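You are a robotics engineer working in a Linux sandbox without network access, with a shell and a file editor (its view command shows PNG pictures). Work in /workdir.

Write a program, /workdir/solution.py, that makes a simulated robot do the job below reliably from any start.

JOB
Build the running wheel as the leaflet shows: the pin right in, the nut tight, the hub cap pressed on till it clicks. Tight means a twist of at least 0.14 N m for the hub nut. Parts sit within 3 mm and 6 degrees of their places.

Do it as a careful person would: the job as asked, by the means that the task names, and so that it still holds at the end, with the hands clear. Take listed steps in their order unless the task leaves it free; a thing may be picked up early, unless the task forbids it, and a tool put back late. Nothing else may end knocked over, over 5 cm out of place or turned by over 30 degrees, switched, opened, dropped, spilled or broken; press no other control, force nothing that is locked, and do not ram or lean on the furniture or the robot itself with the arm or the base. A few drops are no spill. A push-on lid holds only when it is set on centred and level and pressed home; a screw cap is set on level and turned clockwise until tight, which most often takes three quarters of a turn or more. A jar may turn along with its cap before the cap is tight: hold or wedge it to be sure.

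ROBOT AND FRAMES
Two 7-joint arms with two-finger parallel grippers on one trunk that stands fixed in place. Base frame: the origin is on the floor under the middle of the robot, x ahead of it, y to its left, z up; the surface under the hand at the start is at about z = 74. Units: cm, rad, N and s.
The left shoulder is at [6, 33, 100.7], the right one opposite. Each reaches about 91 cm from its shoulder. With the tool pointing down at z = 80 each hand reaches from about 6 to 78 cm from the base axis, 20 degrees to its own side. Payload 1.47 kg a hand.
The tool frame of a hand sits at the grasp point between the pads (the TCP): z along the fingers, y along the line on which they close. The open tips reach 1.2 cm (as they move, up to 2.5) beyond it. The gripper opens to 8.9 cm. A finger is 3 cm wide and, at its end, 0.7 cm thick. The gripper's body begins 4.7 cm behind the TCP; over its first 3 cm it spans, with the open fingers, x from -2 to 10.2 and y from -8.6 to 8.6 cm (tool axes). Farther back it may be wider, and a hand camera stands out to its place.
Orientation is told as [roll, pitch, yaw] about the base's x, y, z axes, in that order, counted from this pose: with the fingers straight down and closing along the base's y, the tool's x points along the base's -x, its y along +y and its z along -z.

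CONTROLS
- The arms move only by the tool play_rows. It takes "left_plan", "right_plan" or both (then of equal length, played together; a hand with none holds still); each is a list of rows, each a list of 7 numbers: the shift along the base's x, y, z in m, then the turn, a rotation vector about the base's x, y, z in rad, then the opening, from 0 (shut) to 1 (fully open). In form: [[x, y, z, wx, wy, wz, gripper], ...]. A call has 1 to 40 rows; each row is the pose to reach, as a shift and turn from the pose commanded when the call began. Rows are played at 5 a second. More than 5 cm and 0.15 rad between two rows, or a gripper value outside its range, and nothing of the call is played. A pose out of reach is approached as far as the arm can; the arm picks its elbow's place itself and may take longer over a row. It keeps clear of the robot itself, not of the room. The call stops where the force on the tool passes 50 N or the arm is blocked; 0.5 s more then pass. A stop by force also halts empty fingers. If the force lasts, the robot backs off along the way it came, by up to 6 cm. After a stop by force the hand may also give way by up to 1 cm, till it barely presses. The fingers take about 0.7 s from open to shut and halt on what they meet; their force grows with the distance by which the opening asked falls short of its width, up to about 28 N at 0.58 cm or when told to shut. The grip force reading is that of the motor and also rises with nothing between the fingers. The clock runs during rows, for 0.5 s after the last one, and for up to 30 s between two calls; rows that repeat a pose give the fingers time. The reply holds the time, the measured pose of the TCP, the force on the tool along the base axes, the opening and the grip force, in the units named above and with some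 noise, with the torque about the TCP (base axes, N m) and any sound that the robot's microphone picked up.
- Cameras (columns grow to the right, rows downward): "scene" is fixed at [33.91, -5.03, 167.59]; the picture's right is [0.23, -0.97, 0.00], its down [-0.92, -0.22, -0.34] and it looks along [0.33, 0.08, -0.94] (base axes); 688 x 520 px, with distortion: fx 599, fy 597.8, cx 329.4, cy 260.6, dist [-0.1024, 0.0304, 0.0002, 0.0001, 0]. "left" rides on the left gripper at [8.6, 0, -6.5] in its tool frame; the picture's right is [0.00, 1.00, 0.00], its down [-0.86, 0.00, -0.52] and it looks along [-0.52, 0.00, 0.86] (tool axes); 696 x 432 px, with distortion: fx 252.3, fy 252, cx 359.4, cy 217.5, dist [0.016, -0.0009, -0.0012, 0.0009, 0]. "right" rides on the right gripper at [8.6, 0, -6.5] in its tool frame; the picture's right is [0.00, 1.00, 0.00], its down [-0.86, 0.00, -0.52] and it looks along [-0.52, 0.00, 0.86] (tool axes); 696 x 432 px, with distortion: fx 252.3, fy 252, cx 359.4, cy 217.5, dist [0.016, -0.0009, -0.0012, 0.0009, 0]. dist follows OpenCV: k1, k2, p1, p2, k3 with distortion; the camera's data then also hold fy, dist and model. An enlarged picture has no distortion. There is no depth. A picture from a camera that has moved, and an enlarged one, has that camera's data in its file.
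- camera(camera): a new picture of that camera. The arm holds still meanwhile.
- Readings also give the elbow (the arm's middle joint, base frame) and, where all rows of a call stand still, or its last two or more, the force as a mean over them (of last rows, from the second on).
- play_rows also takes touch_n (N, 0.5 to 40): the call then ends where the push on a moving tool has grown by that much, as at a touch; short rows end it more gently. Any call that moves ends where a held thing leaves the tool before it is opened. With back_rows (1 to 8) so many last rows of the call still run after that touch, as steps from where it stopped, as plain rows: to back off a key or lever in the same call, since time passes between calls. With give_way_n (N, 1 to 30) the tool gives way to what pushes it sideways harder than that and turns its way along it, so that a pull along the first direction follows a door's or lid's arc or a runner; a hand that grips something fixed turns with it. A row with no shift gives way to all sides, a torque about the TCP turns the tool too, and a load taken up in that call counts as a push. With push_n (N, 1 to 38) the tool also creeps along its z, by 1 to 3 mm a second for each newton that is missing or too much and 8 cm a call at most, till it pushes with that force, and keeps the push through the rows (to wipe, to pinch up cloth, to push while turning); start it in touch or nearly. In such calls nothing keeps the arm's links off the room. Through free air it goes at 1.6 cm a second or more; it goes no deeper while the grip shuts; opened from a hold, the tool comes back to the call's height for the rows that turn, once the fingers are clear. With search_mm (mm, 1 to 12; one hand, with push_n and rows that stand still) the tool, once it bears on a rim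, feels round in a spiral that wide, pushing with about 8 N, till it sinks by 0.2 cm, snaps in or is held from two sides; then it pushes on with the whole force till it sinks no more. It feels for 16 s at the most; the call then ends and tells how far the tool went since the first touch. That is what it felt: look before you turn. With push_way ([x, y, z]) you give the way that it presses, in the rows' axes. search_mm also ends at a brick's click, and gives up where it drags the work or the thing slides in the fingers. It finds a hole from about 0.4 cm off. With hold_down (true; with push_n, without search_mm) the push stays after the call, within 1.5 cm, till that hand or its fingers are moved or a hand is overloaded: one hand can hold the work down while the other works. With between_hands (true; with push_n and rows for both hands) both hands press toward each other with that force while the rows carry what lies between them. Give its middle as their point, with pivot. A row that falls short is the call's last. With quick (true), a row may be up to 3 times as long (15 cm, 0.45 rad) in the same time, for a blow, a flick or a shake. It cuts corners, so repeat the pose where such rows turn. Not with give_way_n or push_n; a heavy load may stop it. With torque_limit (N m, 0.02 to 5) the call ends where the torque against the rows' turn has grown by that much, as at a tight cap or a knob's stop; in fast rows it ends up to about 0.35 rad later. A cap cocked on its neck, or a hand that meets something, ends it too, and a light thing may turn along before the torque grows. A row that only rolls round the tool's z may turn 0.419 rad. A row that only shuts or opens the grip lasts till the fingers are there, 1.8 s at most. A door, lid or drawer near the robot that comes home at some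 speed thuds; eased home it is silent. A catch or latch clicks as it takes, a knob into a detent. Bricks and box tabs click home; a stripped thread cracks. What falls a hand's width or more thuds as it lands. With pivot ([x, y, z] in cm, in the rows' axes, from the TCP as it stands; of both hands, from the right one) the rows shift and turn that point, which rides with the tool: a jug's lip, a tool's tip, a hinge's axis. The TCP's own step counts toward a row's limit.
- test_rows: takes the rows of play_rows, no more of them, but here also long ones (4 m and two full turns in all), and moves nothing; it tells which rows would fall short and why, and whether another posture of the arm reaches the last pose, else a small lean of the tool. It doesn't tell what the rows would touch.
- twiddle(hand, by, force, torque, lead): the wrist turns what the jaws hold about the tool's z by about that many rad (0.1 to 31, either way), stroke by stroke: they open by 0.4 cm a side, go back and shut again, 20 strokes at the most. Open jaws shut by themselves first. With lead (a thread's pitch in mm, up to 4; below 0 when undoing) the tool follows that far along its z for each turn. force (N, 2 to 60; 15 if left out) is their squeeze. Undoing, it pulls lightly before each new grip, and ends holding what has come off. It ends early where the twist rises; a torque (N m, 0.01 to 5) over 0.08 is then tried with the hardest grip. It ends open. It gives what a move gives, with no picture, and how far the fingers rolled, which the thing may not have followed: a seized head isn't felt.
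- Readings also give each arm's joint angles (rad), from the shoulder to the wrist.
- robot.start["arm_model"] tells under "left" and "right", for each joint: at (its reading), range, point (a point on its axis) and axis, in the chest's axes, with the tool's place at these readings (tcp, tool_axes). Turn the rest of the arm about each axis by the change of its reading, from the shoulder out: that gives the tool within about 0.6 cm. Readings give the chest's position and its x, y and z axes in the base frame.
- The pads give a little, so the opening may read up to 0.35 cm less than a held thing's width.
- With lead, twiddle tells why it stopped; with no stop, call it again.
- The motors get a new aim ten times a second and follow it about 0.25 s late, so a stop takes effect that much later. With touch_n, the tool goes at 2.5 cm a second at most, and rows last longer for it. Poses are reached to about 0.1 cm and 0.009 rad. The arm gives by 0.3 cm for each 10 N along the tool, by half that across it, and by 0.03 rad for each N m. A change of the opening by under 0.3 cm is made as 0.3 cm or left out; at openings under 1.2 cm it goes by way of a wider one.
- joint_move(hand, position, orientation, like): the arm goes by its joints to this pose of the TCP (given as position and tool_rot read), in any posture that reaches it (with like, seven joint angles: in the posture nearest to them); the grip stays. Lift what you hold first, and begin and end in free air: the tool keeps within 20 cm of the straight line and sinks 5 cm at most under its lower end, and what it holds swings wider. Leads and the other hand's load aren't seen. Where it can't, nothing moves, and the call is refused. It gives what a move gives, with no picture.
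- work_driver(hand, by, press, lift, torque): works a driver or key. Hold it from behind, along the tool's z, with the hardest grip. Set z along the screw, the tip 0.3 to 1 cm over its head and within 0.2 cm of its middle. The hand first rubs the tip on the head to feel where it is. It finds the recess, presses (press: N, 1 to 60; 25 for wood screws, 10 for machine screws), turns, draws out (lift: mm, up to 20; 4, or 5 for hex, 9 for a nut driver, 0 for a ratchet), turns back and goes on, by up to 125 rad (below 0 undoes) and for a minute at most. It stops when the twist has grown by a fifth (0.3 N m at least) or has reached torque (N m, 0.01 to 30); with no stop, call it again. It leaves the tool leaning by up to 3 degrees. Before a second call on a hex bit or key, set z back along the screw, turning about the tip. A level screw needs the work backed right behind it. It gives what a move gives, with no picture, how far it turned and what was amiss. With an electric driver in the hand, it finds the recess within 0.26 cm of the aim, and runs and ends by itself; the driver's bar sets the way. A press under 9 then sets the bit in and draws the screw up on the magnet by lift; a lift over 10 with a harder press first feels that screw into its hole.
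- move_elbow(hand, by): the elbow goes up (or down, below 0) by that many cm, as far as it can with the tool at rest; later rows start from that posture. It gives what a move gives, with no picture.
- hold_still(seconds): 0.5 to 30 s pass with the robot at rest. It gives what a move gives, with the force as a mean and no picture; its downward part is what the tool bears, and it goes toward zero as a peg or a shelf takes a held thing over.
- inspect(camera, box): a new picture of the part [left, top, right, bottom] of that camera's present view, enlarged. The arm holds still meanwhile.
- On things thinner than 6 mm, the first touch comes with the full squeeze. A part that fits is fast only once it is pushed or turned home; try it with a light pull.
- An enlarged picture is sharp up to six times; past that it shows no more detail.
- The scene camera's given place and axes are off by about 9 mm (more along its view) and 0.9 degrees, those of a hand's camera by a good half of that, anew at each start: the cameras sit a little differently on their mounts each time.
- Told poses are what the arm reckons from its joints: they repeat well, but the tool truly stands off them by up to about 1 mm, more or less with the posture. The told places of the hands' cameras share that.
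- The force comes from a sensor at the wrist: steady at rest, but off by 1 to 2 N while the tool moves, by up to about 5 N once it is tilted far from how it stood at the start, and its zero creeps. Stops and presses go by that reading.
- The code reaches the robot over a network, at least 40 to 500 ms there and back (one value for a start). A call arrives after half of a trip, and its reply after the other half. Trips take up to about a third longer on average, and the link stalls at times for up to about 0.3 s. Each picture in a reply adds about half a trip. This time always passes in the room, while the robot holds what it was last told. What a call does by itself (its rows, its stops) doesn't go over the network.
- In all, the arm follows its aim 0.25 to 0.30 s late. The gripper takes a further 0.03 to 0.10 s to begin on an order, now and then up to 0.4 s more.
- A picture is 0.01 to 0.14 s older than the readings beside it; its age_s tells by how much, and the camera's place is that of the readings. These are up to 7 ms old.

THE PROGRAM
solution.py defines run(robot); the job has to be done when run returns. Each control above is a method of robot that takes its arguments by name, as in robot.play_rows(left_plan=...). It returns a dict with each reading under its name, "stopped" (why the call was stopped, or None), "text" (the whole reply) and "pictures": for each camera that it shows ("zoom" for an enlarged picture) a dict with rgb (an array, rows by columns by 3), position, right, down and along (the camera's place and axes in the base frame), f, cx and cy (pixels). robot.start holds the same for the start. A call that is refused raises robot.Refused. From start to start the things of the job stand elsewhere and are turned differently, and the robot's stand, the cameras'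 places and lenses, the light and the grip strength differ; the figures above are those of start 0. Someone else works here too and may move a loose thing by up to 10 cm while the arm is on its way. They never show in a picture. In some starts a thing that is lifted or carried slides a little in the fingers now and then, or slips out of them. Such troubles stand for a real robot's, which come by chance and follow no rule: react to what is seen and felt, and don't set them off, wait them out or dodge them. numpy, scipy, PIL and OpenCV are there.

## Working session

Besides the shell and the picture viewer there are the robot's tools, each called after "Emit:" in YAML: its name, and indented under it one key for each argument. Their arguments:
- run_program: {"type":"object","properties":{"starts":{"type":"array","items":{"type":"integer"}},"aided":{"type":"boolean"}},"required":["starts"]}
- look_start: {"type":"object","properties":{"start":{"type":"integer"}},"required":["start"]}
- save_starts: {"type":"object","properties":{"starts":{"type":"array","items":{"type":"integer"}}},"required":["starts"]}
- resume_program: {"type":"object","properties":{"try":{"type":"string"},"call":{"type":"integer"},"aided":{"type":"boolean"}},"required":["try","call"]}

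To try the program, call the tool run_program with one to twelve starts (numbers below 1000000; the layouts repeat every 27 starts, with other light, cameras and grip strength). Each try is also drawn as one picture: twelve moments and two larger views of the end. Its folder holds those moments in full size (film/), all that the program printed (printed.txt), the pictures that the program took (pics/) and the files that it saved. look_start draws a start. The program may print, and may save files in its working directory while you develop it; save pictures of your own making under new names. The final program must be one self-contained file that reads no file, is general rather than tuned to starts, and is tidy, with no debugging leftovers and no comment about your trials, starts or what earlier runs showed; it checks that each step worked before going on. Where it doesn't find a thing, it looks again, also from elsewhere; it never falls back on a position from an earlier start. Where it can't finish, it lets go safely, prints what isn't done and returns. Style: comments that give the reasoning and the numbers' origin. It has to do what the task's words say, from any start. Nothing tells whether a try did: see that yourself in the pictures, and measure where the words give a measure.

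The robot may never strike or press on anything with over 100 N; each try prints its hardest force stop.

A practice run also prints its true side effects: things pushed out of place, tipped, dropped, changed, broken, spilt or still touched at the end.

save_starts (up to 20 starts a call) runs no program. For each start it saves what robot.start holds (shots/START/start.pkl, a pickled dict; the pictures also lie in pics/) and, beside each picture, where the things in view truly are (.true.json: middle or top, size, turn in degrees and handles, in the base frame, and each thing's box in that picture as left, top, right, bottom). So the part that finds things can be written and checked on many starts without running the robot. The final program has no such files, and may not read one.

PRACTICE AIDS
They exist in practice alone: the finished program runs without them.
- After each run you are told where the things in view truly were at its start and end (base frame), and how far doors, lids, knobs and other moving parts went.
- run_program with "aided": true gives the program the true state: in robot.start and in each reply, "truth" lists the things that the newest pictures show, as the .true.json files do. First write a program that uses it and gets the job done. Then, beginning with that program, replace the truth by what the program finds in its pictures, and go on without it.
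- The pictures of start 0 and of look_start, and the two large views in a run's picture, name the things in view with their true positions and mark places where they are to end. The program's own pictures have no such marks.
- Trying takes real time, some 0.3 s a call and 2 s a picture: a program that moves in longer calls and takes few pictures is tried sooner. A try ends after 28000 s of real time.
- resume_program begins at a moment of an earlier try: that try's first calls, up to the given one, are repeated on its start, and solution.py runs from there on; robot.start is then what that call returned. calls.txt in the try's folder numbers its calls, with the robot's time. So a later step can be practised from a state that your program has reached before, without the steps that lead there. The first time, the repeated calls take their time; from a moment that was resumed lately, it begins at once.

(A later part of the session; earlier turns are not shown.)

```bash
cd /workdir; cat src/30_arm.py src/35_bench.py
```

```text
# ---------------------------------------------------------------- one arm and its camera

OPEN = 8.88          # cm, the full opening
CAMERA_AT = np.array([8.6, 0.0, -6.5])                       # as built, in the tool frame
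CAMERA_AXES = np.stack([Y, unit([-0.856, 0, -0.517]), unit([-0.517, 0, 0.856])], 1)


def finger_outline(side):
    """Edges of one fully open finger against the room, in the tool frame (measured in hand pictures).
    They run clockwise in the picture, so that their normals point from the black finger to the room."""
    edges = [([1.6, 5.07, -0.37], [1.6, 5.07, 0.63], 15), ([1.4, 4.92, 1.18], [1.4, 4.67, 1.18], 6),
             ([0.9, 4.42, 1.13], [-0.9, 4.42, 1.13], 20), ([-1.47, 4.42, 0.43], [-1.47, 4.42, -2.2], 30)]
    return np.concatenate([segment(*(np.array([a, b]) * [1, side, 1])[::-side], n) for a, b, n in edges])


class Arm:
    def __init__(self, robot, side):
        self.robot, self.side = robot, side
        self.mirror = 1 if side == "right" else -1
        model, chest = robot.start["arm_model"][side], np.array(robot.start["chest axes"]).T
        origin = np.array(robot.start["chest position"])
        self.zero, self.limits = np.array(model["at"]), np.array(model["range"])
        self.points = np.array(model["point"]) @ chest.T + origin
        self.axes = unit(np.array(model["axis"]) @ chest.T)
        self.tool = (chest @ model["tcp"] + origin,
                     Rotation.from_matrix(chest @ np.array(model["tool_axes"]).T).as_matrix())
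        self.lens = robot.start["pictures"][side]
        self.lens = View(self.lens, np.zeros(3), np.eye(3))
        self.camera_at, self.camera_axes, self.gain = CAMERA_AT, CAMERA_AXES, np.ones(3)
        self.read(robot.start)
        self.grip = self.opening
        self.load = None        # what the fingers hold, in the tool frame

    def read(self, reply):
        side = self.side
        self.p = np.array(reply[side + "_position"], float)
        self.R = Rotation.from_euler("xyz", reply[side + "_tool_rot"]).as_matrix() @ DOWN
        self.q = np.array(reply[side + "_joint angles"], float)
        self.opening = reply[side + "_opening"]
        self.force = np.array(reply.get(side + "_mean force", reply[side + "_wrist_force"]), float)
        self.torque = np.array(reply[side + "_torque"], float)
        self.at_rest = False
        dbg_reply(self, reply)  #DBG
        return reply

    def hand(self):
        return hand_shape(round(10 * self.opening))[0].at(self.p, self.R)

    def fingers(self):
        return Thing("fingers", self.hand().solids[:4], p=self.p, R=self.R)

    def held(self):
        return self.load.carried(self.p, self.R)

    def skin(self, opening=None):
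        """Points on the hand and on what it holds, in the tool frame."""
        points = hand_shape(round(10 * (self.opening if opening is None else opening)))[1]
        return points if self.load is None else np.concatenate([points, self.load.skin(0.8)])

    # Kinematics, from the arm model.

    def forward(self, q):
        R, t, points, axes = np.eye(3), np.zeros(3), [], []
        for point, axis, change in zip(self.points, self.axes, q - self.zero):
            points.append(R @ point + t)
            axes.append(R @ axis)
            step = rotation(axis * change)
            R, t = R @ step, t + R @ (point - step @ point)
        return R @ self.tool[0] + t, R @ self.tool[1], np.array(points), np.array(axes)

    def solve(self, p, R, q):
        """Joint angles for a pose, found from the guess q, with the elbow kept up; None if out of reach."""
        q = np.array(q, float)
        for k in range(60):
            here, turned, points, axes = self.forward(q)
            error = np.r_[(p - here) / 30, rotvec(R @ turned.T)]
            J = np.vstack([np.cross(axes, here - points).T / 30, axes.T])
            inverse = J.T @ np.linalg.inv(J @ J.T + 1e-4 * np.eye(6))
            elbow = -0.7 * q[2] * np.eye(7)[2] * (k < 45)
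            step = inverse @ error + elbow - inverse @ (J @ elbow)
            q = np.clip(q + step * min(1, 0.4 / (np.abs(step).max() + 1e-9)),
                        self.limits[:, 0] + 0.08, self.limits[:, 1] - 0.08)
            if np.abs(step).max() < 2e-3 and norm(error) < 1e-3:
                break
        # An elbow straighter than 0.6 rad leaves no reach in hand for small corrections.
        return q if norm(error) < 2e-3 and q[3] > 0.6 else None

    def posture(self, p, R):
        """An elbow-up posture for a pose, with the wrist joint above the line of the tool."""
        flange = p - 24.7 * R[:, 2] - self.points[0]
        bearing = self.mirror * np.arctan2(flange[1], flange[0])
        best = None
        wrists = ((0, 1.1), (-1.2, 0.8), (1.2, 0.8), (-2.2, 1.2), (2.2, 1.2))
        for fifth, sixth in wrists if R[2, 2] > -0.9 else wrists[:1]:
            q = np.array([bearing, 0.5, 0, 1.7, fifth, sixth, 0])
            _, turned, _, axes = self.forward(q)
            q[6] = rotvec(R @ (swing(turned[:, 2], R[:, 2]) @ turned).T) @ R[:, 2] * (axes[6] @ turned[:, 2])
            q = self.solve(p, R, q)
            if q is not None:
                cost = abs(q[2]) + 0.2 * abs(q[4]) + 2 * max(0, -q[5] - 0.3) + max(0, abs(q[6]) - 2.7)
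                if best is None or cost < best[0]:
                    best = cost, q
        return None if best is None or best[0] > 1.2 else best[1]

    # Moves.

    def play(self, rows, **options):
        return self.read(self.robot.play_rows(**{self.side + "_plan": rows}, **options))

    def row(self, shift=np.zeros(3), spin=np.zeros(3)):
        return [*map(float, shift / 100), *map(float, spin), float(np.clip(self.grip / OPEN, 0, 1))]

    def move(self, p, R=None, step=3.5, rest=0, **options):
        """Straight to a pose, `step` cm a row, then `rest` rows of standing still."""
        while True:
            shift, spin = np.array(p) - self.p, rotvec((self.R if R is None else R) @ self.R.T)
            n = int(max(1, np.ceil(norm(shift) / step), np.ceil(norm(spin) / 0.13)))
            rows = [self.row(shift * k / n, spin * k / n) for k in range(1, n + 1)] + [self.row(shift, spin)] * rest
            reply = self.play(rows[:40], **options)
            if reply["stopped"] or n <= 40:
                return reply

    def settle(self, p, R=None, within=0.04, tries=3, **options):
        """Move, then correct the millimetre of play in the joints by the readings."""
        for _ in range(tries):
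            reply = self.move(p, R, **options)
            if reply["stopped"] or norm(self.p - p) < within:
                break
        return reply

    def jaws(self, opening, rows=1):
        self.grip = opening
        return self.play([self.row()] * rows)

    def shift(self, way, step=3.5, rest=0, **options):
        """Move by this much from the pose last asked for, so that no play is taken up sideways."""
        n = int(np.ceil(norm(way) / step))
        return self.play([self.row(way * min(k + 1, n) / n) for k in range(n + rest)], **options)

    def joints_to(self, p, R, q):
        orientation = Rotation.from_matrix(R @ DOWN).as_euler("xyz")
        return self.read(self.robot.joint_move(hand=self.side, position=list(map(float, p)),
                                               orientation=list(map(float, orientation)), like=list(map(float, q))))

    def feel(self, seconds=0.5):
        self.read(self.robot.hold_still(seconds=seconds))
        self.at_rest = True
        return self.force

    # Pictures. Their pose comes from the tool's readings and the calibrated mount.

    def eye(self, p=None, R=None):
        p, R = (self.p, self.R) if p is None else (p, R)
        return p + R @ self.camera_at, R @ self.camera_axes

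    def enlarge(self, box):
        if not self.at_rest:
            self.feel()     # the arm creeps a few tenths of a millimetre just after a move
        picture = self.robot.inspect(camera=self.side, box=[int(b) for b in box])["pictures"]["zoom"]
        view = View(picture, *self.eye(), self.gain)
        dbg_view(self, view)  #DBG
        return view

    def zoom(self, point, size):
        """An enlarged picture, `size` cm high at that point; six times is the most that stays sharp."""
        self.lens.C, self.lens.R = self.eye()
        whole = np.array(self.lens.rgb.shape[1::-1])
        half = whole / 2 * np.clip(size * self.lens.scale(point) / whole[1], 1 / 6, 0.95)
        middle = np.clip(self.lens.pixel(point), half, whole - half)
        return self.enlarge(np.r_[middle - half, middle + half])

    def calibrate(self):
        """The camera sits up to about a centimetre off its nominal mount. The open fingers are the one
        thing in view whose place in the tool frame is known, so the mount is fitted to their edges."""
        views = [self.enlarge(box) for box in ([130, 240, 310, 432], [410, 240, 590, 432])]
        for view in views:
            view.C, view.R = np.zeros(3), np.eye(3)

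        def edges(view, p, R):
            return p + (finger_outline(1 if view is views[1] else -1) - CAMERA_AT) @ CAMERA_AXES @ R.T

        (p, R), share = locate(views, edges, (np.zeros(3), np.eye(3)), [0.8] * 3 + [0.4] * 3, sweep=[2, 2, 2],
                               reaches=(14, 8, 5, 3), image=lambda view: view.tones.max(2))
        if share > 0.85:
            self.camera_axes = CAMERA_AXES @ R.T
            self.camera_at = CAMERA_AT - self.camera_axes @ p
        dbg(self.side, 'cal', self.camera_at - CAMERA_AT, np.degrees(rotvec(self.camera_axes @ CAMERA_AXES.T)), share)  #DBG
        return share > 0.85


# ---------------------------------------------------------------- the bench: what lies where, and moving among it

def clearance(points, obstacles):
    return min(obstacle.distance(points).min() for obstacle in obstacles)


class Bench:
    """The two arms, and what they have seen of the table."""

    def __init__(self, robot):
        self.robot = robot
        self.right, self.left = Arm(robot, "right"), Arm(robot, "left")
        self.board = None
        self.fixed = [TABLE]
        self.things = []        # what lies loose, each where it was last seen
        self.stand = None       # the frame of foot and upright, once they are joined
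        self.joined = []        # what has been put together, told in that frame
        self.holding = False    # whether the left hand steadies the upright

    def obstacles(self, arm, *but):
        other = self.left if arm is self.right else self.right
        return [thing for thing in self.fixed + self.things if thing not in but] + self.built() + [other.hand()]

    def built(self):
        return [part.carried(self.stand.p, self.stand.R) for part in self.joined]

    def neighbours(self, thing):
        """What may hide some of a loose thing."""
        return [other for other in self.things + self.built() if other is not thing and other.distance(thing.p) < 10]

    def lying(self, name):
        return [thing for thing in self.things if thing.name == name]

    def update(self, old, new=None):
        self.things = [thing for thing in self.things if thing is not old] + [new] * (new is not None)
        return new

    def rest_pose(self, arm):
        """High over the near part of the table, out of the other arm's way."""
        return np.array([42.0, -20, 103] if arm is self.right else [40.0, 42, 103]), FAR

    def go(self, arm, p, R):
        """Through free air to a pose, by the joints. The way is checked for hand and load, and if it is
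        tight it is bent upward, or led by way of the arm's rest pose."""
        p, obstacles, skin = np.array(p, float), self.obstacles(arm), arm.skin()

        def room(q):
            place, axes = arm.forward(q)[:2]
            return clearance(place + skin @ axes.T, obstacles)

        goal = (p, R, arm.posture(p, R))
        if goal[2] is None:
            raise Trouble("the %s arm does not reach %s" % (arm.side, np.round(p)))
        margin = min(2.0, room(arm.q) - 0.1, room(goal[2]) - 0.1)
        up, over, rest = [(*pose, arm.posture(*pose)) for pose in (
            (arm.p + 8 * Z - 4 * X, arm.R), (p + 8 * Z - 4 * X, R), self.rest_pose(arm))]
        for stops in [], [up], [over], [up, over], [rest], [up, rest], [rest, over], [up, rest, over]:
            joints = [arm.q] + [stop[2] for stop in stops + [goal]]
            if any(q is None for q in joints) or not all(
                    room(q) > margin for a, b in zip(joints, joints[1:])
                    for q in np.linspace(a, b, 3 + int(14 * np.abs(b - a).max()))[1:]):
                continue
            dbg('go', arm.side, p, len(stops), margin)  #DBG
            try:
                for stop in stops + [goal]:
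                    reply = arm.joints_to(*stop)
                    if reply["stopped"]:
                        raise Trouble("the %s arm was stopped on its way: %s" % (arm.side, reply["stopped"]))
                return
            except self.robot.Refused:
                dbg('refused', sys.exc_info()[1])  #DBG
                continue
        raise Trouble("no free way for the %s arm to %s" % (arm.side, np.round(p)))

    def park(self, arm):
        if norm(arm.p - self.rest_pose(arm)[0]) > 1:
            self.go(arm, *self.rest_pose(arm))

    def let_go(self):
        if self.holding:
            self.holding = False
            self.left.jaws(6, 2)
            self.left.move(self.left.p + 6 * Z)
            self.left.move(self.left.p + [-2, 6, 4])
            self.park(self.left)

    def use(self, arm):
        """Make way for an arm: the other one goes to rest, unless it is steadying the upright."""
        if arm is self.left:
            self.park(self.right)
            self.let_go()
        elif not self.holding:
            self.park(self.left)

    def nearer(self, point):
        """The arm for a place: the right one, which does the fitting, as far out as it reaches with ease."""
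        right, left = (norm((point - arm.points[0])[:2]) for arm in (self.right, self.left))
        return self.right if right < max(72, left) else self.left

    def look(self, arm, point, size, distance, lean=30, unlike=None, but=None):
        """A picture, `size` cm high, of a point on the table, from a place that is free and has a clear view.
        The tool leans by about `lean`, or else so as to see the point some 30 degrees from the view `unlike`."""
        self.use(arm)
        reach = point - arm.points[0]
        heading = turn(Z, np.degrees(np.arctan2(reach[1], reach[0])))
        obstacles, options = self.obstacles(arm), []
        for forward, sideways in itertools.product((0, 10, 20, 30, 40, 50), (0, -15, 15, -30, 30)):
            R = heading @ turn(Y, -forward) @ turn(X, sideways) @ FAR
            way = R @ turn(Y, -20) @ Z          # 20 degrees off the tool's z, the fingers are out of the picture
            cost = abs(forward - lean) if unlike is None else abs(angle(way, point - unlike.C) - 32)
            options.append((cost + 0.4 * abs(sideways) + 0.3 * angle(way, -Z), way, R))
        for _, way, R in sorted(options, key=lambda option: option[0]):
            p, sight = point - distance * way - R @ arm.camera_at, point - np.arange(2, distance, 0.5)[:, None] * way
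            if (clearance(p + arm.skin() @ R.T, obstacles) > 2.5 and clearance(sight, self.obstacles(arm, but)) > 0.7
                    and arm.posture(p, R) is not None):
                try:
                    self.go(arm, p, R)
                except Trouble:
                    continue
                return arm.zoom(point, size)
        raise Trouble("the %s arm finds no place from which to see %s" % (arm.side, np.round(point)))

    # Finding things.

    def overview(self, arm, lean=20):
        """The near and the far half of the table on this arm's side, each 32 by 51 cm."""
        y = -16 if arm is self.right else 26
        return [self.look(arm, np.array([x, y, TABLE_Z + 4]), 30, 33, lean) for x in (47, 72)]

    def scene_views(self):
        """The fixed camera's picture in enlarged quarters; it places things to a centimetre or two."""
        views, (rows, columns) = [], self.robot.start["pictures"]["scene"]["rgb"].shape[:2]
        for left, top in itertools.product((0, 0.45), repeat=2):
            box = np.array([left, top, left + 0.55, top + 0.55]) * [columns, rows, columns, rows]
            picture = self.robot.inspect(camera="scene", box=[int(b) for b in box])["pictures"]["zoom"]
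            views.append(View(picture, np.array(picture["position"]),
                              np.stack([picture["right"], picture["down"], picture["along"]], 1)))
        return views

    def sightings(self, views, shape):
        """Rough poses of a part in these views, likeliest first, leaving out what is known to be something else."""
        big = PATCH[shape.name][0] > 20
        seen = [patch for group in ([views] if big else [[view] for view in views]) for patch in patches(group, shape.name)]
        taken, found = self.fixed[3:] + self.things + self.built(), []
        for _, p, way in sorted(seen, key=lambda patch: patch[0]):
            if big or clearance(p + Tube(0.5, (0, 3)).skin(0.3), taken + found) > 0:
                found.append(rough_pose(shape, p, way))
        return found

    def survey(self):
        """Calibrate both cameras, find the board, and note roughly where each part lies."""
        for arm, y in (self.right, -10), (self.left, 25):
            # The arms begin with their elbows out, close to the wall; this posture has them upright.
            for x in 45, 40, 50:
                p = np.array([x, y, 100.0])
                arm.joints_to(p, DOWN, arm.posture(p, DOWN))
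                if arm.opening < OPEN - 0.1:
                    arm.jaws(OPEN)
                if arm.calibrate():
                    break
            else:
                raise Trouble("the %s camera does not show its own fingers clearly" % arm.side)
        for lean in 20, 35, 10:
            views = self.overview(self.left, lean) + self.overview(self.right, lean)
            for _, p, way in patches(views, "board"):
                guess = BOARD.at(p, frame(way * np.sign(way[1]), Z))
                board, share = guess.fit(views, [1, 1, 0, 0, 0, 2], reaches=(16, 9, 5, 3))
                dbg('board', board.p, board.R[:, 0], share)  #DBG
                if share > 0.3:
                    self.board = board
                    self.fixed += [board] + [thing.carried(board.p, board.R) for thing in [FIXTURES] + KEEP_OUT]
                    for shape in DRUM, FOOT, UPRIGHT, PIN, NUT, WASHER, WASHER, BEARING, BEARING, CAP, SPACER:
                        self.things += self.sightings(views, shape)[:1]
                    dbg_things(self.things)  #DBG
                    return self.true_up(self.right)
        raise Trouble("the work board was not found")

    def true_up(self, arm):
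        """The fingers pin the camera down only near themselves; it may still be turned by half a degree about
        them. That shows as a small part seeming to shift while the camera comes straight toward it."""
        for guess in self.lying("washer") + self.lying("bearing"):
            views = [self.look(arm, guess.p, 7, distance, 20, but=guess) for distance in (42, 17)]
            thing, share = guess.fit(views[1:], [1, 1, 1, 0, 0, 0], sweep=[1.2, 1.2, 0])
            thing = self.settled(thing)
            (far, share), (near, share2) = (thing.fit([view], [1, 1, 0, 0, 0, 0], sweep=[0.6, 0.6, 0]) for view in views)
            lever = views[1].C - views[0].C
            spin = np.cross(lever, near.p - far.p) / (lever @ lever)
            dbg('true_up', far.p, near.p, share, share2, np.degrees(spin @ arm.R))  #DBG
            if min(share, share2) > 0.7 and norm(spin) < 0.035 and norm(lever) < 28:
                change, tips = rotation(spin @ arm.R), 0.8 * Z
                arm.camera_at, arm.camera_axes = tips + change @ (arm.camera_at - tips), change @ arm.camera_axes
                return

    def examine(self, arm, guess):
        """Look closely at a thing from two sides and fit its pose. None if it is not there."""
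        middle, size, distance = close_up(guess)
        views, rays = [], []
        for _ in range(2):
            views.append(self.look(arm, middle, size, distance, unlike=views[0] if views else None, but=guess))
            near = [p for _, p, _ in patches(views[-1:], guess.name) if size < 20 and norm((p - middle)[:2]) < 3]
            if near:
                middle = min(near, key=lambda p: norm(p - middle))
                rays.append((views[-1].C, unit(middle - views[-1].C)))
        middle = crossing(rays) if len(rays) == 2 else middle
        thing, share = fit_loose(guess, middle, views, self.neighbours(guess))
        dbg_found('examine', thing, share)  #DBG
        return self.settled(thing) if share > SURE else None

    def settled(self, thing):
        """A thing that stands or lies level rests on one of a few surfaces, whose heights are known better
        than two pictures tell them."""
        if thing.R[2, 2] < 0 and thing.name in ("washer", "spacer", "bearing", "nut"):     # alike at both ends
            thing = thing.at(thing.p, thing.R @ turn(X, 180))
        axis = thing.R[:, 2]
        level = min(Z, -Z, across(axis, Z) + 1e-9 * X, key=lambda way: angle(axis, way))
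        if thing.name == "pin" or angle(axis, level) > 7:
            return thing
        thing = thing.at(thing.p, swing(axis, level) @ thing.R)
        on_peg = self.fixed[2].distance(thing.p) < 0.6 and thing.name in ("washer", "bearing")
        surfaces = TABLE_Z + np.array([0, BOARD_TOP, BOARD_TOP + (PEG_SHOULDER if on_peg else 1)])
        gap = min(surfaces - thing.skin()[:, 2].min(), key=abs)
        return thing.at(thing.p + Z * gap * (abs(gap) < 0.4))

    def find(self, shape, arm=None):
        """A part's exact pose. If it is no longer where it was, the search widens."""
        def searches():
            for guess in self.lying(shape.name)[:1]:
                yield [guess]
                yield self.sightings([self.look(self.nearer(guess.p), guess.p, 30, 33, 20)], shape)
            for lean in 20, 40:
                yield self.sightings(self.overview(self.right, lean), shape)
                yield self.sightings(self.overview(self.left, lean), shape)
                self.park(self.left)
                yield self.sightings(self.scene_views(), shape)

        for guesses in searches():
            for guess in guesses[:3]:
                self.update(guess, guess)
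                try:
                    thing = self.examine(arm or self.nearer(guess.p), guess)
                except Trouble:
                    dbg('examine failed', sys.exc_info()[1])  #DBG
                    thing = None
                if self.update(guess, thing):
                    return thing
        raise Trouble("the %s was not found" % shape.name)
```

```bash
cd /workdir; cat src/40_handle.py src/50_build.py
```

```text
# ---------------------------------------------------------------- picking up and putting down

# A grip: what it costs, the tool's axes, the point between the pads, how far the fingertips reach past
# that point, and the width there.
Grip = collections.namedtuple("Grip", "cost R point depth width")


def leaning(yaw, lean):
    """Tool axes with the fingers pointing `lean` degrees from straight down, toward the heading `yaw`."""
    return turn(Z, yaw) @ turn(Y, -lean) @ FAR


def heading(way):
    return float(np.degrees(np.arctan2(way[1], way[0])))


def off_centre(yaw):
    """The cost of a heading: nothing where the wrist is in the middle of its range."""
    return abs((yaw + 160) % 360 - 180) / 10


def squared(load):
    """A load, in the tool frame, once the pads have centred it and turned it square to themselves."""
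    square = frame(Y, load.R[:, 2] * [1, 0, 1])
    return load.at(load.p * [1, 0, 1], square @ turn(Z, 180 * (load.R[1, 1] < 0)))


def fitting_grips(thing):
    """Grips from which a part can go straight to its place."""
    if thing.name == "upright":
        # 3 cm below the axle, leaning 10 degrees so that the hand's body clears the axle's tip.
        yield Grip(0, thing.R @ turn(Y, -10) @ LEVEL, thing.point(0, 0, 9.4), 0.15, 3.6)
    elif thing.name == "pin":
        # By the head, leaning back over it: at the socket the hand then keeps clear of upright and left hand.
        axis = thing.R[:, 2]
        level = frame(np.cross(axis, Z), -across(Z, axis))
        for lean, along, depth in itertools.product((26, 22), (0.3, 0, -0.3), (0.4, 0.25, 0.1, 0)):
            yield Grip(26 - lean - 10 * along - 40 * depth, level @ turn(Y, -lean),
                       thing.p - along * axis, depth, 1.6)
    elif angle(thing.R[:, 2], Z) < 30:
        # Along the axis, as deep as may be, but short of the face that a nut, cap or drum is to seat with.
        height, width, deepest = {"washer": (0, 2.57, 0.5), "spacer": (0, 1.59, 0.5), "bearing": (0, 2.18, 0.6),
                                  "nut": (0, 2.9, 0.5), "cap": (0, 1.78, 0.4), "drum": (1, 3.34, 0.45)}[thing.name]
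        for yaw, depth in itertools.product(range(-180, 180, 10), np.arange(deepest, 0.05, -0.13)):
            yield Grip(off_centre(yaw) + 60 * (deepest - depth), frame(-turn(Z, yaw) @ Y, -thing.R[:, 2]),
                       thing.point(0, 0, height), depth, width)


def moving_grips(thing):
    """Grips good enough to move a small part to a better place, standing it up on the way if need be."""
    if thing.name == "pin":
        axis = thing.R[:, 2]
        for side, along, lean in itertools.product((1, -1), (2.8, 3.6, 4.4, 5.2, 0), (0, 15)):
            for depth in (0.3, 0.2) if along else (0.5, 0.3):
                yaw = heading(side * axis)
                yield Grip(off_centre(yaw) + lean + 3 * abs(along - 2) - 40 * depth, leaning(yaw, lean),
                           thing.p - along * axis, depth, 0.6 if along else 1.6)
        return
    top, width = thing.R[:, 2], 2 * thing.solids[0].radii[0]
    tipped = 7 < angle(top, Z) < 173
    for yaw in (heading(top), heading(-top)) if tipped else range(-180, 180, 15):
        for lean, aside, depth in itertools.product(range(-30, 46, 5 if tipped else 10), (0, 0.7), (0.55, 0.42, 0.3, 0.12)):
            R = leaning(yaw, lean)
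            # A leaning finger reaches deeper if the part is held near its lower corner.
            point = thing.p + np.sign(lean) * aside * R[:, 0]
            yield Grip(off_centre(yaw) + 0.3 * abs(lean) + 1.5 * righting(top @ R)[1] + 8 * aside - 60 * depth,
                       R, point, depth, width)


def righting(top):
    """The lean at which a part, with its top end this way in the tool frame, stands most nearly upright,
    and by how many degrees it still misses. The camera and the hand's box limit the lean near the table."""
    wanted = (np.degrees(np.arctan2(top[0], -top[2])) + 167) % 360 - 167
    lean = float(np.clip(wanted, -25, 50))
    return lean, angle(leaning(0, lean) @ top, Z)


class Hands(Bench):
    def plan_grip(self, arm, thing, grips):
        """The cheapest grip that is free and in reach, as the tool's pose, the opening to come in with and
        the part's width; or None. Close quarters cost extra, since they leave less room for error."""
        obstacles = [other for other in self.obstacles(arm, thing) if other.distance(thing.p) < 30]
        options = [(grip.cost + extra, k, grip, gap, margin) for k, grip in enumerate(grips)
                   for extra, gap, margin in ((0, 1.4, 0.35), (25, 0.7, 0.12))]
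        reached = {}
        for _, _, grip, gap, margin in sorted(options):
            p = grip.point + (grip.depth - fingertips(grip.width)) * grip.R[:, 2]
            skin = np.concatenate([arm.skin(grip.width), arm.skin(grip.width + gap)])
            skin = (skin + margin * np.sign(skin) * [1, 1, 0]) @ grip.R.T
            key, back = grip.R.round(3).tobytes(), 7 * grip.R[:, 2]
            if reached.get(key, True) and all(clearance(p - k * back + skin, obstacles) > 0.06 for k in (0, 0.2, 0.5)):
                reached[key] = all(arm.posture(place, grip.R) is not None for place in (p, p - back))
                if reached[key]:
                    dbg('grip', thing.name, 'z', grip.R[:, 2], 'y', grip.R[:, 1], 'depth', grip.depth, 'gap', gap)  #DBG
                    return p, grip.R, grip.width + gap, grip.width
        return None

    def take(self, arm, thing, plan):
        """Grip a thing and lift it. It is looked at once more from just above: that takes out the arm's own
        error in this posture, and shows whether it still lies there."""
        p, R, opening, width = plan
        self.use(arm)
        arm.jaws(opening)
        self.go(arm, p - 7 * R[:, 2], R)
        middle, size, _ = close_up(thing)
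        view = arm.zoom(middle, 0.8 * size)
        others = [arm.fingers()] + self.neighbours(thing)
        seen, share = thing.fit([view], [0.4, 0.4, 0.02, 0, 0, 1.5], others, sweep=[0.5, 0.5, 0])
        dbg_found('above', seen, share)  #DBG
        if share < SURE:
            raise Trouble("the %s is not where it was" % thing.name)
        change = seen.R @ thing.R.T
        p, R = seen.p + change @ (p - thing.p), change @ R
        self.update(thing, seen)
        arm.move(p - 3.5 * R[:, 2], R)
        if arm.settle(p, R, 0.06, step=1, touch_n=8)["stopped"] and norm(arm.p - p) > 0.25:
            arm.move(p - 7 * R[:, 2], R)
            raise Trouble("the fingers met something on the way to the %s" % thing.name)
        arm.jaws(0, 2)
        if not -0.45 < arm.opening - width < 0.2:
            arm.jaws(opening)
            arm.move(p - 7 * R[:, 2], R)
            raise Trouble("the fingers did not close on the %s" % thing.name)
        self.update(seen)
        arm.load = squared(seen.within(arm.p, arm.R))
        arm.shift(1.5 * Z, 0.5)
        arm.shift(6.5 * Z, 2)
        self.check_load(arm)

    def check_load(self, arm, view=None):
        """See how the load sits in the fingers now. The pads fix it across them; it may have slid along them
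        or turned about the line between them. Returns the view."""
        name, held = arm.load.name, arm.held()
        if arm.opening > 0.2:
            middle, size = {"upright": ((-2, 0, 7), 17), "pin": ((0, 0, -3), 9), "drum": ((0, 0, 1.6), 7)}.get(
                name, ((0, 0, 0), 4.5))
            view = view or arm.zoom(held.point(*middle), size)
            for slack, sweep, tilts in (0.07, None, [0]), (0.6, [1, 0, 1], [0, -12, 12]):
                fits = [held.at(held.p, turn(arm.R[:, 1], tilt) @ held.R).fit(
                    [view], [slack, 0.03, slack, 0.3, 3 + 10 * slack, 0.3], [arm.fingers()], axes=arm.R, sweep=sweep)
                    for tilt in tilts]
                seen, share = max(fits, key=lambda fit: fit[1])
                dbg_load(arm, seen, share)  #DBG
                if share > SURE:
                    arm.load = seen.within(arm.p, arm.R)
                    return view
            raise Trouble("the %s sits badly in the fingers" % name)
        self.lost(arm)

    def lost(self, arm):
        name, arm.load = arm.load.name, None
        raise Trouble("the %s slipped out of the fingers" % name)

    def free_spots(self, arm, radius):
        """Bare places on the table between the robot and the board, nearest to the right hand's work first."""
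        edge = self.board.point(-14.5, 0, 0)
        spots = [np.array([edge[0] - radius - gap, edge[1] + y, TABLE_Z])
                 for y in ((3, 6, 9, 12) if radius > 9 else (-14, -19, -9, -24, -4, 3)) for gap in (0.6, 3, 6)]
        return [spot for spot in spots
                if clearance(spot + Tube(radius + 0.3, (0.1, 4)).skin(0.5), self.things + self.fixed[1:] + self.built()) > 0]

    def set_down(self, arm):
        """Put the load down on a free spot: a round part as near upright as the hand can turn it, the pin level."""
        load = arm.load
        if load.name == "pin":
            lean = min(range(-30, 31), key=lambda lean: abs((leaning(0, lean) @ load.R)[2, 2] - 0.07))
        else:
            lean = righting(load.R[:, 2])[0]
        for spot, yaw in itertools.product(self.free_spots(arm, {"drum": 9.5, "pin": 7.5}.get(load.name, 5)),
                                           (0, 40, -40, 90, -90, 140, -140, 180)):
            R = leaning(yaw, lean)
            skin = arm.skin() @ R.T
            p = spot - R @ load.p * [1, 1, 0] - Z * (skin[:, 2].min() - 0.05)
            if (clearance(p + skin, self.obstacles(arm, TABLE)) > (0.3 if load.name == "drum" else 0.8)
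                    and all(arm.posture(p + rise * Z, R) is not None for rise in (0, 7))):
                try:
                    self.go(arm, p + 7 * Z, R)
                except Trouble:
                    continue
                arm.move(p + 1.2 * Z, R)
                arm.move(p, R, step=0.25, touch_n=4)
                self.things.insert(0, arm.held())
                arm.load = None
                arm.jaws(arm.opening + 1.2, 4)
                arm.shift(7 * Z, 2)
                return
        raise Trouble("there is no free spot for the %s" % load.name)

    def fetch(self, shape):
        """Get a part into the right hand, held as it has to be fitted. One that lies on its side, out of reach
        or hemmed in is first moved to a free spot."""
        for _ in range(6):
            thing = self.find(shape)
            plan = self.plan_grip(self.right, thing, fitting_grips(thing))
            if plan:
                return self.take(self.right, thing, plan)
            self.relocate(thing)
        raise Trouble("the %s could not be brought into a pose to grip" % shape.name)

    def relocate(self, thing):
        grips = list((fitting_grips if thing.name in ("drum", "upright") else moving_grips)(thing))
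        first = self.nearer(thing.p)
        for arm in first, first, self.left if first is self.right else self.right:
            self.use(arm)
            plan = self.plan_grip(arm, thing, grips)
            if plan:
                self.take(arm, thing, plan)
                return self.set_down(arm)
            self.let_go()
        raise Trouble("neither hand can get at the %s" % thing.name)


# ---------------------------------------------------------------- the leaflet's steps

ON_AXLE = turn(Y, -90)                      # axes of a round part on the axle, in the stand's frame
STEADY_AT = np.array([FACE + 2.0, 0, 14.8])  # the left TCP on the upright, set back so that the drum clears the hand
HOME = {"washer": 0.2, "spacer": 0.6, "bearing": 0.35, "nut": 0.7, "cap": 0.8, "drum": 0}    # origin to leading face


class Builder(Hands):
    def aim(self, place, nominal):
        """The right tool's pose, near the axes `nominal`, that brings its load to the pose `place`."""
        load = self.right.load
        R = swing(nominal @ load.R[:, 2], place.R[:, 2]) @ nominal
        return place.p - R @ load.p, R

    def draw_back(self, way):
        self.right.shift(self.stand.R @ np.array(way, float), 2)

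    # Steps 1 and 2.

    def sight_foot(self):
        """The foot's pose, seen from close to the posture in which the upright will go in."""
        arm = self.right
        for attempt in range(3):
            foot = self.find(FOOT) if attempt or not self.lying("foot") else self.lying("foot")[0]
            self.use(arm)
            R = foot.R @ arm.load.R.T
            self.go(arm, foot.point(-13, -10, SOCKET_TOP + 5) - R @ arm.load.p, R)
            self.check_load(arm)
            view = arm.zoom(foot.point(-3, 0, 1), 15)
            seen, share = foot.at(foot.p * [1, 1, 0] + (TABLE_Z + BOARD_TOP + 1) * Z).fit(
                [view], [1, 1, 0.03, 0, 0, 3], [arm.hand(), arm.held()] + self.neighbours(foot), sweep=[1.5, 1.5, 0])
            dbg_found('side', seen, share)  #DBG
            if share > SURE:
                return self.update(foot, seen)
        raise Trouble("the foot could not be sighted")

    def raise_upright(self):
        arm = self.right
        if arm.load is None:
            self.fetch(UPRIGHT)
        foot = self.sight_foot()
        R = foot.R @ arm.load.R.T
        # The upright's chamfers forgive 1.5 mm; a miss lands on the socket's rim and is tried a little aside.
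        for x, y in (0, 0), (0.17, 0), (-0.17, 0), (0, 0.17), (0, -0.17):
            p = foot.point(x, y, 0) - R @ arm.load.p
            arm.move(p + (SOCKET_TOP + 2.5) * Z, R)
            arm.settle(p + (SOCKET_TOP + 0.5) * Z, R, step=1)
            arm.shift(-(SOCKET_TOP + 0.7) * Z, 0.3, touch_n=8)
            dbg('socket', x, y, arm.p - p, arm.force)  #DBG
            if arm.p[2] - p[2] < 0.5:
                break
            arm.move(p + (SOCKET_TOP + 1) * Z, R, step=0.5)
        else:
            arm.move(p + (SOCKET_TOP + 5) * Z, R)
            raise Trouble("the upright did not go into the socket")
        # The foot is loose. If the left hand would not reach the upright, the stand is slid toward it.
        upright = arm.held()
        toward = unit((self.left.points[0] - upright.p) * [1, 1, 0])
        for distance in np.arange(0, 15, 0.5):
            top = upright.point(*STEADY_AT) + distance * toward
            if self.left.posture(top + 3 * Z - 0.3 * toward, upright.R @ FAR) is not None:
                break
        if distance:
            arm.shift(0.25 * Z)
            arm.shift(distance * toward, 0.4)
        dbg('slid', distance)  #DBG
        self.update(foot)
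        self.stand, self.joined = arm.held().at(arm.held().p * [1, 1, 0] + foot.p[2] * Z, foot.R), [FOOT, UPRIGHT]
        arm.load = None
        arm.jaws(6, 3)
        self.draw_back([-12, 0, 1])

    # The left hand keeps the loose stand from sliding and tipping while parts are pushed on.

    def steady(self):
        if self.holding:
            return
        arm = self.left
        self.park(self.right)
        if arm.load is not None:
            self.set_down(arm)
        arm.jaws(6)
        self.go(arm, self.stand.point(*STEADY_AT) + [-3, 1, 7], self.stand.R @ FAR)
        view = arm.zoom(self.stand.point(-1, 0, 11), 12)
        upright, share = UPRIGHT.at(self.stand.p, self.stand.R).fit(
            [view], [1, 1, 0.03, 0.5, 0.5, 2], [arm.hand()] + self.built()[:1] + self.built()[2:], sweep=[1.5, 1.5, 0])
        dbg_found('steady', upright, share)  #DBG
        if share > SURE:
            self.stand = upright
        p, R = self.stand.point(*STEADY_AT), leaning(heading(self.stand.R[:, 0]), 0)
        arm.move(p + 3 * Z, R)
        arm.settle(p, R, 0.06, step=1, touch_n=10)
        arm.jaws(0, 2)
        self.holding = True
        if abs(arm.opening - 3.5) > 0.35:
            self.let_go()
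            raise Trouble("the left hand did not get hold of the upright")
        arm.play([arm.row()] * 8, push_n=15, hold_down=True)
        dbg('held', arm.p - p, arm.force)  #DBG
        self.sight_stand()

    def sight_stand(self):
        """Foot and upright, from two sides with the right camera; this gives the axle's direction."""
        arm, views = self.right, []
        for offset in (-16, -9, 1), (-17, 2, -2):
            self.go(arm, self.stand.point(*offset) + (AXLE_HEIGHT + 1) * Z, self.stand.R @ LEVEL)
            views.append(arm.zoom(self.stand.point(-3, 0, 10), 13))
        others = [self.left.hand()] + self.built()[:1] + self.built()[2:]
        stand, share = UPRIGHT.at(self.stand.p, self.stand.R).fit(views, [1, 1, 0.2, 1, 2, 3], others, sweep=[1, 1, 0])
        dbg_found('stand', stand, share); dbg('   ', np.degrees(rotvec(stand.R)))  #DBG
        if share < SURE:
            raise Trouble("the upright is not where it was put")
        self.stand = stand

    # Step 3.

    def insert_pin(self):
        arm = self.right
        self.steady()
        if arm.load is None:
            self.fetch(PIN)
        foot = FOOT.at(self.stand.p * [1, 1, 0] + (TABLE_Z + BOARD_TOP + 1) * Z, leaning(heading(self.stand.R[:, 0]), 0) @ FAR)
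        home = PIN.at([0, -SOCKET_SIDE - 1, PIN_HEIGHT], turn(X, 90))

        def pose(out):
            """The tool's pose with the pin that far from home."""
            return self.aim(home.at(home.p - out * Y).carried(foot.p, foot.R), foot.R @ leaning(-90, -26))

        self.go(arm, pose(9)[0] + 6 * Z, pose(9)[1])
        views = [arm.zoom(foot.point(0, -SOCKET_SIDE, 1.5), 9)]
        for attempt in range(3):
            arm.move(*pose(7.2), step=1.5)
            views[1:] = [arm.zoom(foot.point(0, -SOCKET_SIDE - 1.5, 1.8), 7)]
            self.check_load(arm, views[1])
            foot, share = foot.fit(views, [0.5, 0.5, 0.1, 0, 0, 1], [arm.fingers(), arm.held(), self.built()[1]],
                                   sweep=[0.6, 0.6, 0])
            dbg_found('hole', foot, share)  #DBG
            arm.settle(*pose(6.6), step=0.5)
            arm.shift(6.0 * foot.R[:, 1], 0.3, touch_n=6)
            out = (home.carried(foot.p, foot.R).p - arm.held().p) @ foot.R[:, 1]
            dbg('pin out', out, arm.force)  #DBG
            if out < 1.4:
                break
        else:
            arm.move(*pose(9), step=0.5)
            raise Trouble("the pin did not go into its hole")
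        # The fingers stand out past the head, so the last bit is pushed with their shut tips.
        arm.load, R = None, arm.R
        self.joined.append(home)
        arm.jaws(2.8, 2)
        corner = foot.point(0, -SOCKET_SIDE - 2, PIN_HEIGHT + 0.2) - R @ [-1.45, 0, fingertips(0)]
        arm.move(corner - (out + 0.8) * foot.R[:, 1], R, step=1)
        arm.jaws(0, 2)
        arm.shift((out + 1.3) * foot.R[:, 1], 0.2, touch_n=10)
        dbg('pin pushed', arm.p - corner, arm.force)  #DBG
        arm.shift(-3 * foot.R[:, 1] + Z, 1)
        arm.jaws(5)
        pin, share = home.carried(foot.p, foot.R).fit([arm.zoom(foot.point(*home.p), 6)], [0.05, 1, 0.03, 0, 0, 0],
                                                      [foot, arm.fingers()], axes=foot.R, sweep=[0, 1.5, 0])
        dbg('pin seen', pin.within(foot.p, foot.R).p - home.p, share)  #DBG
        arm.shift(-3 * foot.R[:, 1] + 8 * Z)

    # Steps 4 to 11.

    def seat(self, shape):
        """Where a part belongs on the axle, in the stand's frame: against the parts that are on it already."""
        x = FACE
        for part in self.joined[3:]:
            x -= 0 if part.name == "drum" else 2 * HOME[part.name]
            x -= 0.8 * (part.name == "drum")        # the web between the drum's two bearing pockets
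        return shape.at([x - HOME[shape.name] + 0.4 * (shape.name == "drum"), 0, AXLE_HEIGHT], ON_AXLE)

    def before_tip(self, gap):
        """The tool's pose with the load's leading face that far before the axle's tip."""
        load = self.right.load
        place = load.at([AXLE_TIP - gap - HOME[load.name], 0, AXLE_HEIGHT], ON_AXLE)
        return self.aim(place.carried(self.stand.p, self.stand.R), self.stand.R @ LEVEL)

    def sight_tip(self, views):
        arm = self.right
        others = [arm.fingers()] + ([arm.held()] if arm.load else []) + self.built()[3:]
        end, share = AXLE_END.at(self.stand.p, self.stand.R).fit(views, [0.2, 0.3, 0.3, 0, 0, 0], others,
                                                                 sweep=[0, 0.5, 0.5], reaches=(8, 5, 3))
        dbg('tip', end.p - self.stand.p, share, end.point(AXLE_TIP, 0, AXLE_HEIGHT))  #DBG
        if share < SURE:
            raise Trouble("the axle's tip was not seen")
        self.stand = self.stand.at(end.p)

    def line_up(self):
        """Bring the load before the axle's tip. The tip is seen end on from further back, and then together
        with the load, so that what error there is in the camera's place is the same for both."""
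        arm = self.right
        p, R = self.before_tip(7)
        self.go(arm, p - 3 * Z, R)
        views = [arm.zoom(self.stand.point(AXLE_TIP + 0.5, 0, AXLE_HEIGHT), 5)]
        arm.move(*self.before_tip(1.3), step=2)
        views.append(arm.zoom(self.stand.point(AXLE_TIP - 0.8, 0, AXLE_HEIGHT), 5))
        self.check_load(arm, views[1])
        self.sight_tip(views)
        arm.settle(*self.before_tip(0.4), step=0.5)

    def depth(self):
        """How far the load's leading face is past the axle's tip."""
        load = self.right.held().within(self.stand.p, self.stand.R)
        return load.p[0] + HOME[load.name] - AXLE_TIP

    def slide_on(self, shape):
        arm = self.right
        if arm.load is None:
            self.fetch(shape)
        self.steady()
        seat = self.seat(shape)
        for attempt in range(3):
            self.line_up()
            along = self.stand.R[:, 0]
            arm.shift(1.6 * along, 0.2, touch_n=4)
            dbg('entered', self.depth(), arm.force)  #DBG
            if self.depth() > 0.9:
                break
            arm.shift(-2 * along, 0.5)
        else:
            raise Trouble("the %s did not go on the axle" % shape.name)
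        arm.shift((seat.p[0] + HOME[shape.name] - AXLE_TIP - self.depth() - 0.8) * along, 0.4, touch_n=10)
        dbg('slid', self.depth(), arm.force)  #DBG
        self.push_home(seat)

    def push_home(self, seat):
        """Let go of a part that hangs on the axle, and push it to its seat with the fingertips astride the axle."""
        arm, along = self.right, self.stand.R[:, 0]
        rear = self.right.held().within(self.stand.p, self.stand.R).p[0] - HOME[seat.name]
        arm.load = None
        self.joined.append(seat)
        arm.jaws(arm.opening + 0.9, 2)

        def tips_at(x):
            return self.stand.point(x - fingertips(1.15), 0, AXLE_HEIGHT), self.stand.R @ LEVEL

        arm.move(*tips_at(rear - 0.5), step=0.6)
        arm.jaws(1.15, 2)
        goal = seat.p[0] - HOME[seat.name]
        arm.shift((goal - rear + 1.1) * along, 0.2, touch_n=5)
        dbg('home', (arm.p - tips_at(goal)[0]) @ along, arm.force)  #DBG
        arm.move(*tips_at(AXLE_TIP - 1.5), step=1)
        arm.jaws(4.5)
        view = arm.zoom(self.stand.point(*seat.p), 6)
        seen, share = seat.carried(self.stand.p, self.stand.R).fit(
            [view], [0.5, 0.04, 0.04, 0, 2, 2], [arm.fingers()] + self.built()[:-1], axes=self.stand.R, sweep=[1, 0, 0])
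        dbg('seen', seen.within(self.stand.p, self.stand.R).p - seat.p, share)  #DBG
        self.draw_back([-7, 0, 0])
```

```bash
cd /workdir; cat dev/dbg.py dev/e5.py dev/e6.py dev/lib.py dev/lay.py build.py lg.sh show.sh crop.py
```

```text
# ---- dev hooks
import pickle, os, sys, time, traceback, warnings
warnings.filterwarnings('ignore')
np.set_printoptions(precision=2, suppress=True, linewidth=200)
DBG=dict(n=0,on=True,truth=None,calls=0,log=None,views=[])
def dbg(*a):
    s=' '.join(('%.2f'%x if isinstance(x,float) else str(x)) for x in a)
    if DBG.get('echo'): print(s)
    else:
        with open('log.txt','a') as f: f.write('[%s] %s\n'%(DBG.get('rob') and DBG['rob'].n,s))
def dbg_reply(arm,r):
    if r.get('truth'): DBG['truth']=r['truth']
    if DBG.get('rob') is None: return
    t=[l for l in r['text'].split('\n') if not l.startswith(('left_','right_','chest','time','left joints','right joints','stops so'))]
    with open('moves.txt','a') as f: f.write('[%d] %.1f %s p%s z%s y%s op %.2f F%s T%s q%s el%s %s\n'%(DBG['rob'].n,r['time'],arm.side[0],arm.p,arm.R[:,2],arm.R[:,1],arm.opening,arm.force,arm.torque,arm.q,r[arm.side+'_elbow'],' | '.join(t)))
def dbg_view(arm,v):
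    if DBG.get('rob') is None: return
    v.n=DBG['rob'].n
    pickle.dump(dict(side=arm.side,p=arm.p,R=arm.R,op=arm.opening,C=v.C,Rc=v.R,f=v.f,c=v.c,dist=v.dist,gain=arm.gain),open('v%03d.pkl'%v.n,'wb'))
def dbg_draw(parts,gamma=.7):
    ims={}
    for view,image,E in parts:
        if view not in ims: ims[view]=np.ascontiguousarray((255*np.clip(view.rgb[...,::-1]/255,0,1)**gamma).astype(np.uint8))
        for u in view.pixel(E[:,0]): cv2.circle(ims[view],tuple(np.round(np.clip(u,-9999,9999)*8).astype(int)),9,(255,0,255),-1,cv2.LINE_AA,3)
    return ims
def dbg_fit(views,edges,pose,share):
    parts=[(v,None,edges(v,*pose)) for v in views]
    DBG['last']=parts
    if DBG.get('rob') is None: return
    for v,im in dbg_draw(parts).items():
        n=getattr(v,'n',0)
        if share>=DBG.setdefault('best',{}).get(n,-1):
            DBG['best'][n]=share
            cv2.putText(im,'%d %.2f'%(n,share),(5,22),0,.7,(0,255,255),2); cv2.imwrite('f%03d.jpg'%n,im)
class Counted:
    def __init__(s,robot,n=0): s._r=robot; s.n=n; s.start=robot.start; s.Refused=robot.Refused; DBG['rob']=s
    def __getattr__(s,k):
        f=getattr(s._r,k)
        def g(**kw):
            s.n+=1; r=f(**kw)
            if r.get('truth'): DBG['truth']=r['truth']
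            return r
        return g
def truth(name): return [t for t in DBG['truth'] if t['name']==name]
def load_view(d,n):
    import glob
    m=pickle.load(open('%s/v%03d.pkl'%(d,n),'rb')); k=sorted(glob.glob(d+'/v*.pkl'),key=lambda s:int(s.split('/v')[-1][:-4])); ps=sorted(glob.glob(d+'/pics/*_zoom.png'),key=lambda s:int(s.split('/')[-1].split('_')[0])); f=ps[k.index('%s/v%03d.pkl'%(d,n))-len(k)]
    v=View(dict(rgb=cv2.imread(f)[...,::-1],f=m['f'][0],fy=m['f'][1],cx=m['c'][0],cy=m['c'][1],dist=m['dist']),m['C'],m['Rc'],m['gain']); v.m=m; v.n=n
    return v
def dbg_mask(name,mask): DBG['mask']=mask
def true_pose_err(th):
    T=[t for t in (DBG['truth'] or []) if th.name in t['name'].split()[-1]]
    if not T: return ''
    c={'pin':(0,0,-3.1),'foot':(-4,0,1.2),'upright':(-3.2,0,7.3),'drum':(0,0,3.1)}.get(th.name,(0,0,0)); c=th.point(*c)
    t=min(T,key=lambda t:norm(c-t['centre'])); return 'err %s (true tilt %s yaw %s)'%(c-t['centre'],t.get('tilt'),t.get('yaw'))
def dbg_found(what,th,share):
    a=th.R[:,2]; dbg(what,th.name,th.p,'tilt %.1f yaw %.1f'%(angle(a,Z),np.degrees(np.arctan2(*((a if angle(a,Z)>10 else th.R[:,0])[1::-1])))),'share',share,true_pose_err(th))
def dbg_things(ts): dbg('survey',' '.join('%s(%.0f,%.0f)'%(t.name,*t.p[:2]) for t in ts))
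def dbg_load(arm,seen,share):
    a=seen.within(arm.p,arm.R); dbg('load',a.name,a.p,'moved',a.p-arm.load.p,'turned',np.degrees(rotvec(a.R@arm.load.R.T)),'share',share,'op',arm.opening)
def tr(b,*names):
    r=b.robot.camera(camera='scene')
    for t in r['truth']:
        if any(n in t['name'] for n in names): dbg('   T',t['name'],t.get('centre'),t.get('yaw'),t.get('tilt'))
def save(b,name):
    st={k:v for k,v in b.__dict__.items() if k not in('robot','right','left')}
    def enc(o):
        if isinstance(o,Thing): return ('T',o.name,o.p,o.R)
        if isinstance(o,list): return [enc(x) for x in o]
        return o
    pickle.dump(dict(n=b.robot.n,st={k:enc(v) for k,v in st.items()},arms={a.side:{k:enc(v) for k,v in a.__dict__.items() if k in('camera_at','camera_axes','grip','load')} for a in (b.left,b.right)},start={k:b.robot.start[k] for k in('arm_model','pictures','chest axes','chest position')}),open(name+'.pkl','wb')); dbg('SAVED',name)
def restore(robot,path):
    S=pickle.load(open(path,'rb')); shapes={t.name:t for t in [WASHER,SPACER,BEARING,NUT,CAP,PIN,DRUM,UPRIGHT,FOOT,TABLE,BOARD,FIXTURES]+KEEP_OUT}
    def dec(o):
        if isinstance(o,tuple) and o[0]=='T': return shapes[o[1]].at(o[2],o[3])
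        if isinstance(o,list): return [dec(x) for x in o]
        return o
    robot.start.update(S['start']); b=Builder(Counted(robot,S['n']))
    b.__dict__.update({k:dec(v) for k,v in S['st'].items()}); b.fixed[0]=TABLE
    for a in (b.left,b.right): a.__dict__.update({k:dec(v) for k,v in S['arms'][a.side].items()})
    return b
def run(robot):
    t0=time.time(); b=Builder(Counted(robot))
    try:
        b.survey(); save(b,'s0')
        b.raise_upright(); tr(b,'upright','foot'); save(b,'s1')
        b.insert_pin(); tr(b,'upright','foot','pin'); save(b,'s2')
        for s in WASHER,SPACER,BEARING: b.slide_on(s); tr(b,'upright',s.name); save(b,'s_'+s.name)
    except Exception: dbg(traceback.format_exc()); print('EXC')
    dbg('wall',time.time()-t0)
import glob as _g
exec(''.join(open(f).read() for f in sorted(_g.glob('/workdir/src/*.py')))+open('/workdir/dev/dbg.py').read())
DBG['echo']=True
from mont import mont
class Fake(Arm):
    def __init__(s,vs,side): s.vs=list(vs); s.side=side; s.camera_at,s.camera_axes=CAMERA_AT,CAMERA_AXES
    def enlarge(s,box): return s.vs.pop(0)
def dataset(st):
    d='runs/020_start%d'%st; arms={}; DBG['echo']=False
    for side,ns in (('right',(4,5)),('left',(7,8))):
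        arms[side]=a=Fake([load_view(d,n) for n in ns],side); a.calibrate()
    DBG['echo']=True
    meta,T=pickle.load(open(d+'/meta.pkl','rb')); out=[]
    for n,name,t in meta:
        v=load_view(d,n); v.C,v.R=arms[v.m['side']].eye(v.m['p'],v.m['R']); out.append((v,name,t))
    return out,T
import json,glob,numpy as np
def layout(s):
    T={}
    for f in glob.glob('/workdir/shots/%d/pics/*.true.json'%s):
        for t in json.load(open(f))['things']:
            if 'centre' in t: T.setdefault(t['name'],t)
    return T
def board(T):
    for k,o in (('running wheel work board',(0,0)),('wheel foot',(1,0)),('wheel upright',(.7,-13.5)),('laundry basket',(10,-49.3))):
        if k in T: return np.r_[np.array(T[k]['centre'][:2])-o,0]
if __name__=='__main__':
  for s in range(27):
    T=layout(s); B=board(T); o='%2d B(%d,%.0f)'%(s,B[0],B[1])
    for k in ('axle spacer','hub cap','hub nut','locking pin','wheel drum'):
        t=T.get(k)
        o+=' | %s'%k.split()[1][:3]+('%5.1f %5.1f %4.1f'%tuple(np.array(t['centre'])-B)+(' t%d'%t['tilt'] if t['tilt']>2 and k!='locking pin' else '')+(' y%d'%t['yaw'] if k=='locking pin' else '') if t else ' --')
    print(o)
import sys,glob,re
src=''.join(open(f).read() for f in sorted(glob.glob('/workdir/src/*.py')))
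if sys.argv[1]=='final':
    out=''.join(l for l in src.splitlines(True) if not l.rstrip().endswith('#DBG'))
else:
    out=src+open('/workdir/dev/dbg.py').read()+''.join(open(a).read() if a.endswith('.py') else a+'\n' for a in sys.argv[1:])
open('/workdir/solution.py','w').write(out)
#!/bin/bash
for d in runs/$1_start${2:-*}; do echo "== $d"; grep -v '\] go \|cal \[\|^ *[~^]*$' $d/log.txt | cut -c1-${3:-170}; done
#!/bin/bash
# show.sh run-dir-prefix : moves and log interleaved
d=$(ls -d /workdir/runs/$1* | tail -1); cat $d/moves.txt $d/log.txt 2>/dev/null | sort -s -t']' -k1.2,1n | sed -E 's/ q\[[^]]*\] el\[[^]]*\]//; s/ +/ /g' | cut -c1-${2:-300}
import sys,cv2,numpy as np,glob
from mont import mont
# crop.py cols width size files...  (centre crops on the magenta overlay)
cols,w=int(sys.argv[1]),int(sys.argv[2]); fs=[]
for k,f in enumerate(sys.argv[3:]):
    im=cv2.imread(f); m=(im[...,0]>180)&(im[...,2]>180)&(im[...,1]<90); ys,xs=np.nonzero(m)
    if len(xs)>5:
        cx,cy=(xs.min()+xs.max())//2,(ys.min()+ys.max())//2; h=max(np.ptp(xs),np.ptp(ys))//2+25
        lab=im[:28,:130].copy(); im=np.pad(im,((h,h),(h,h),(0,0)))[cy:cy+2*h,cx:cx+2*h]; im=cv2.resize(im,(w,w),interpolation=cv2.INTER_CUBIC); im[:28,:130]=lab
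    else: im=cv2.resize(im,(w,w))
    fs.append('v/k%d.png'%k); cv2.imwrite(fs[-1],im)
mont(fs,'v/a.png',cols,w)
```

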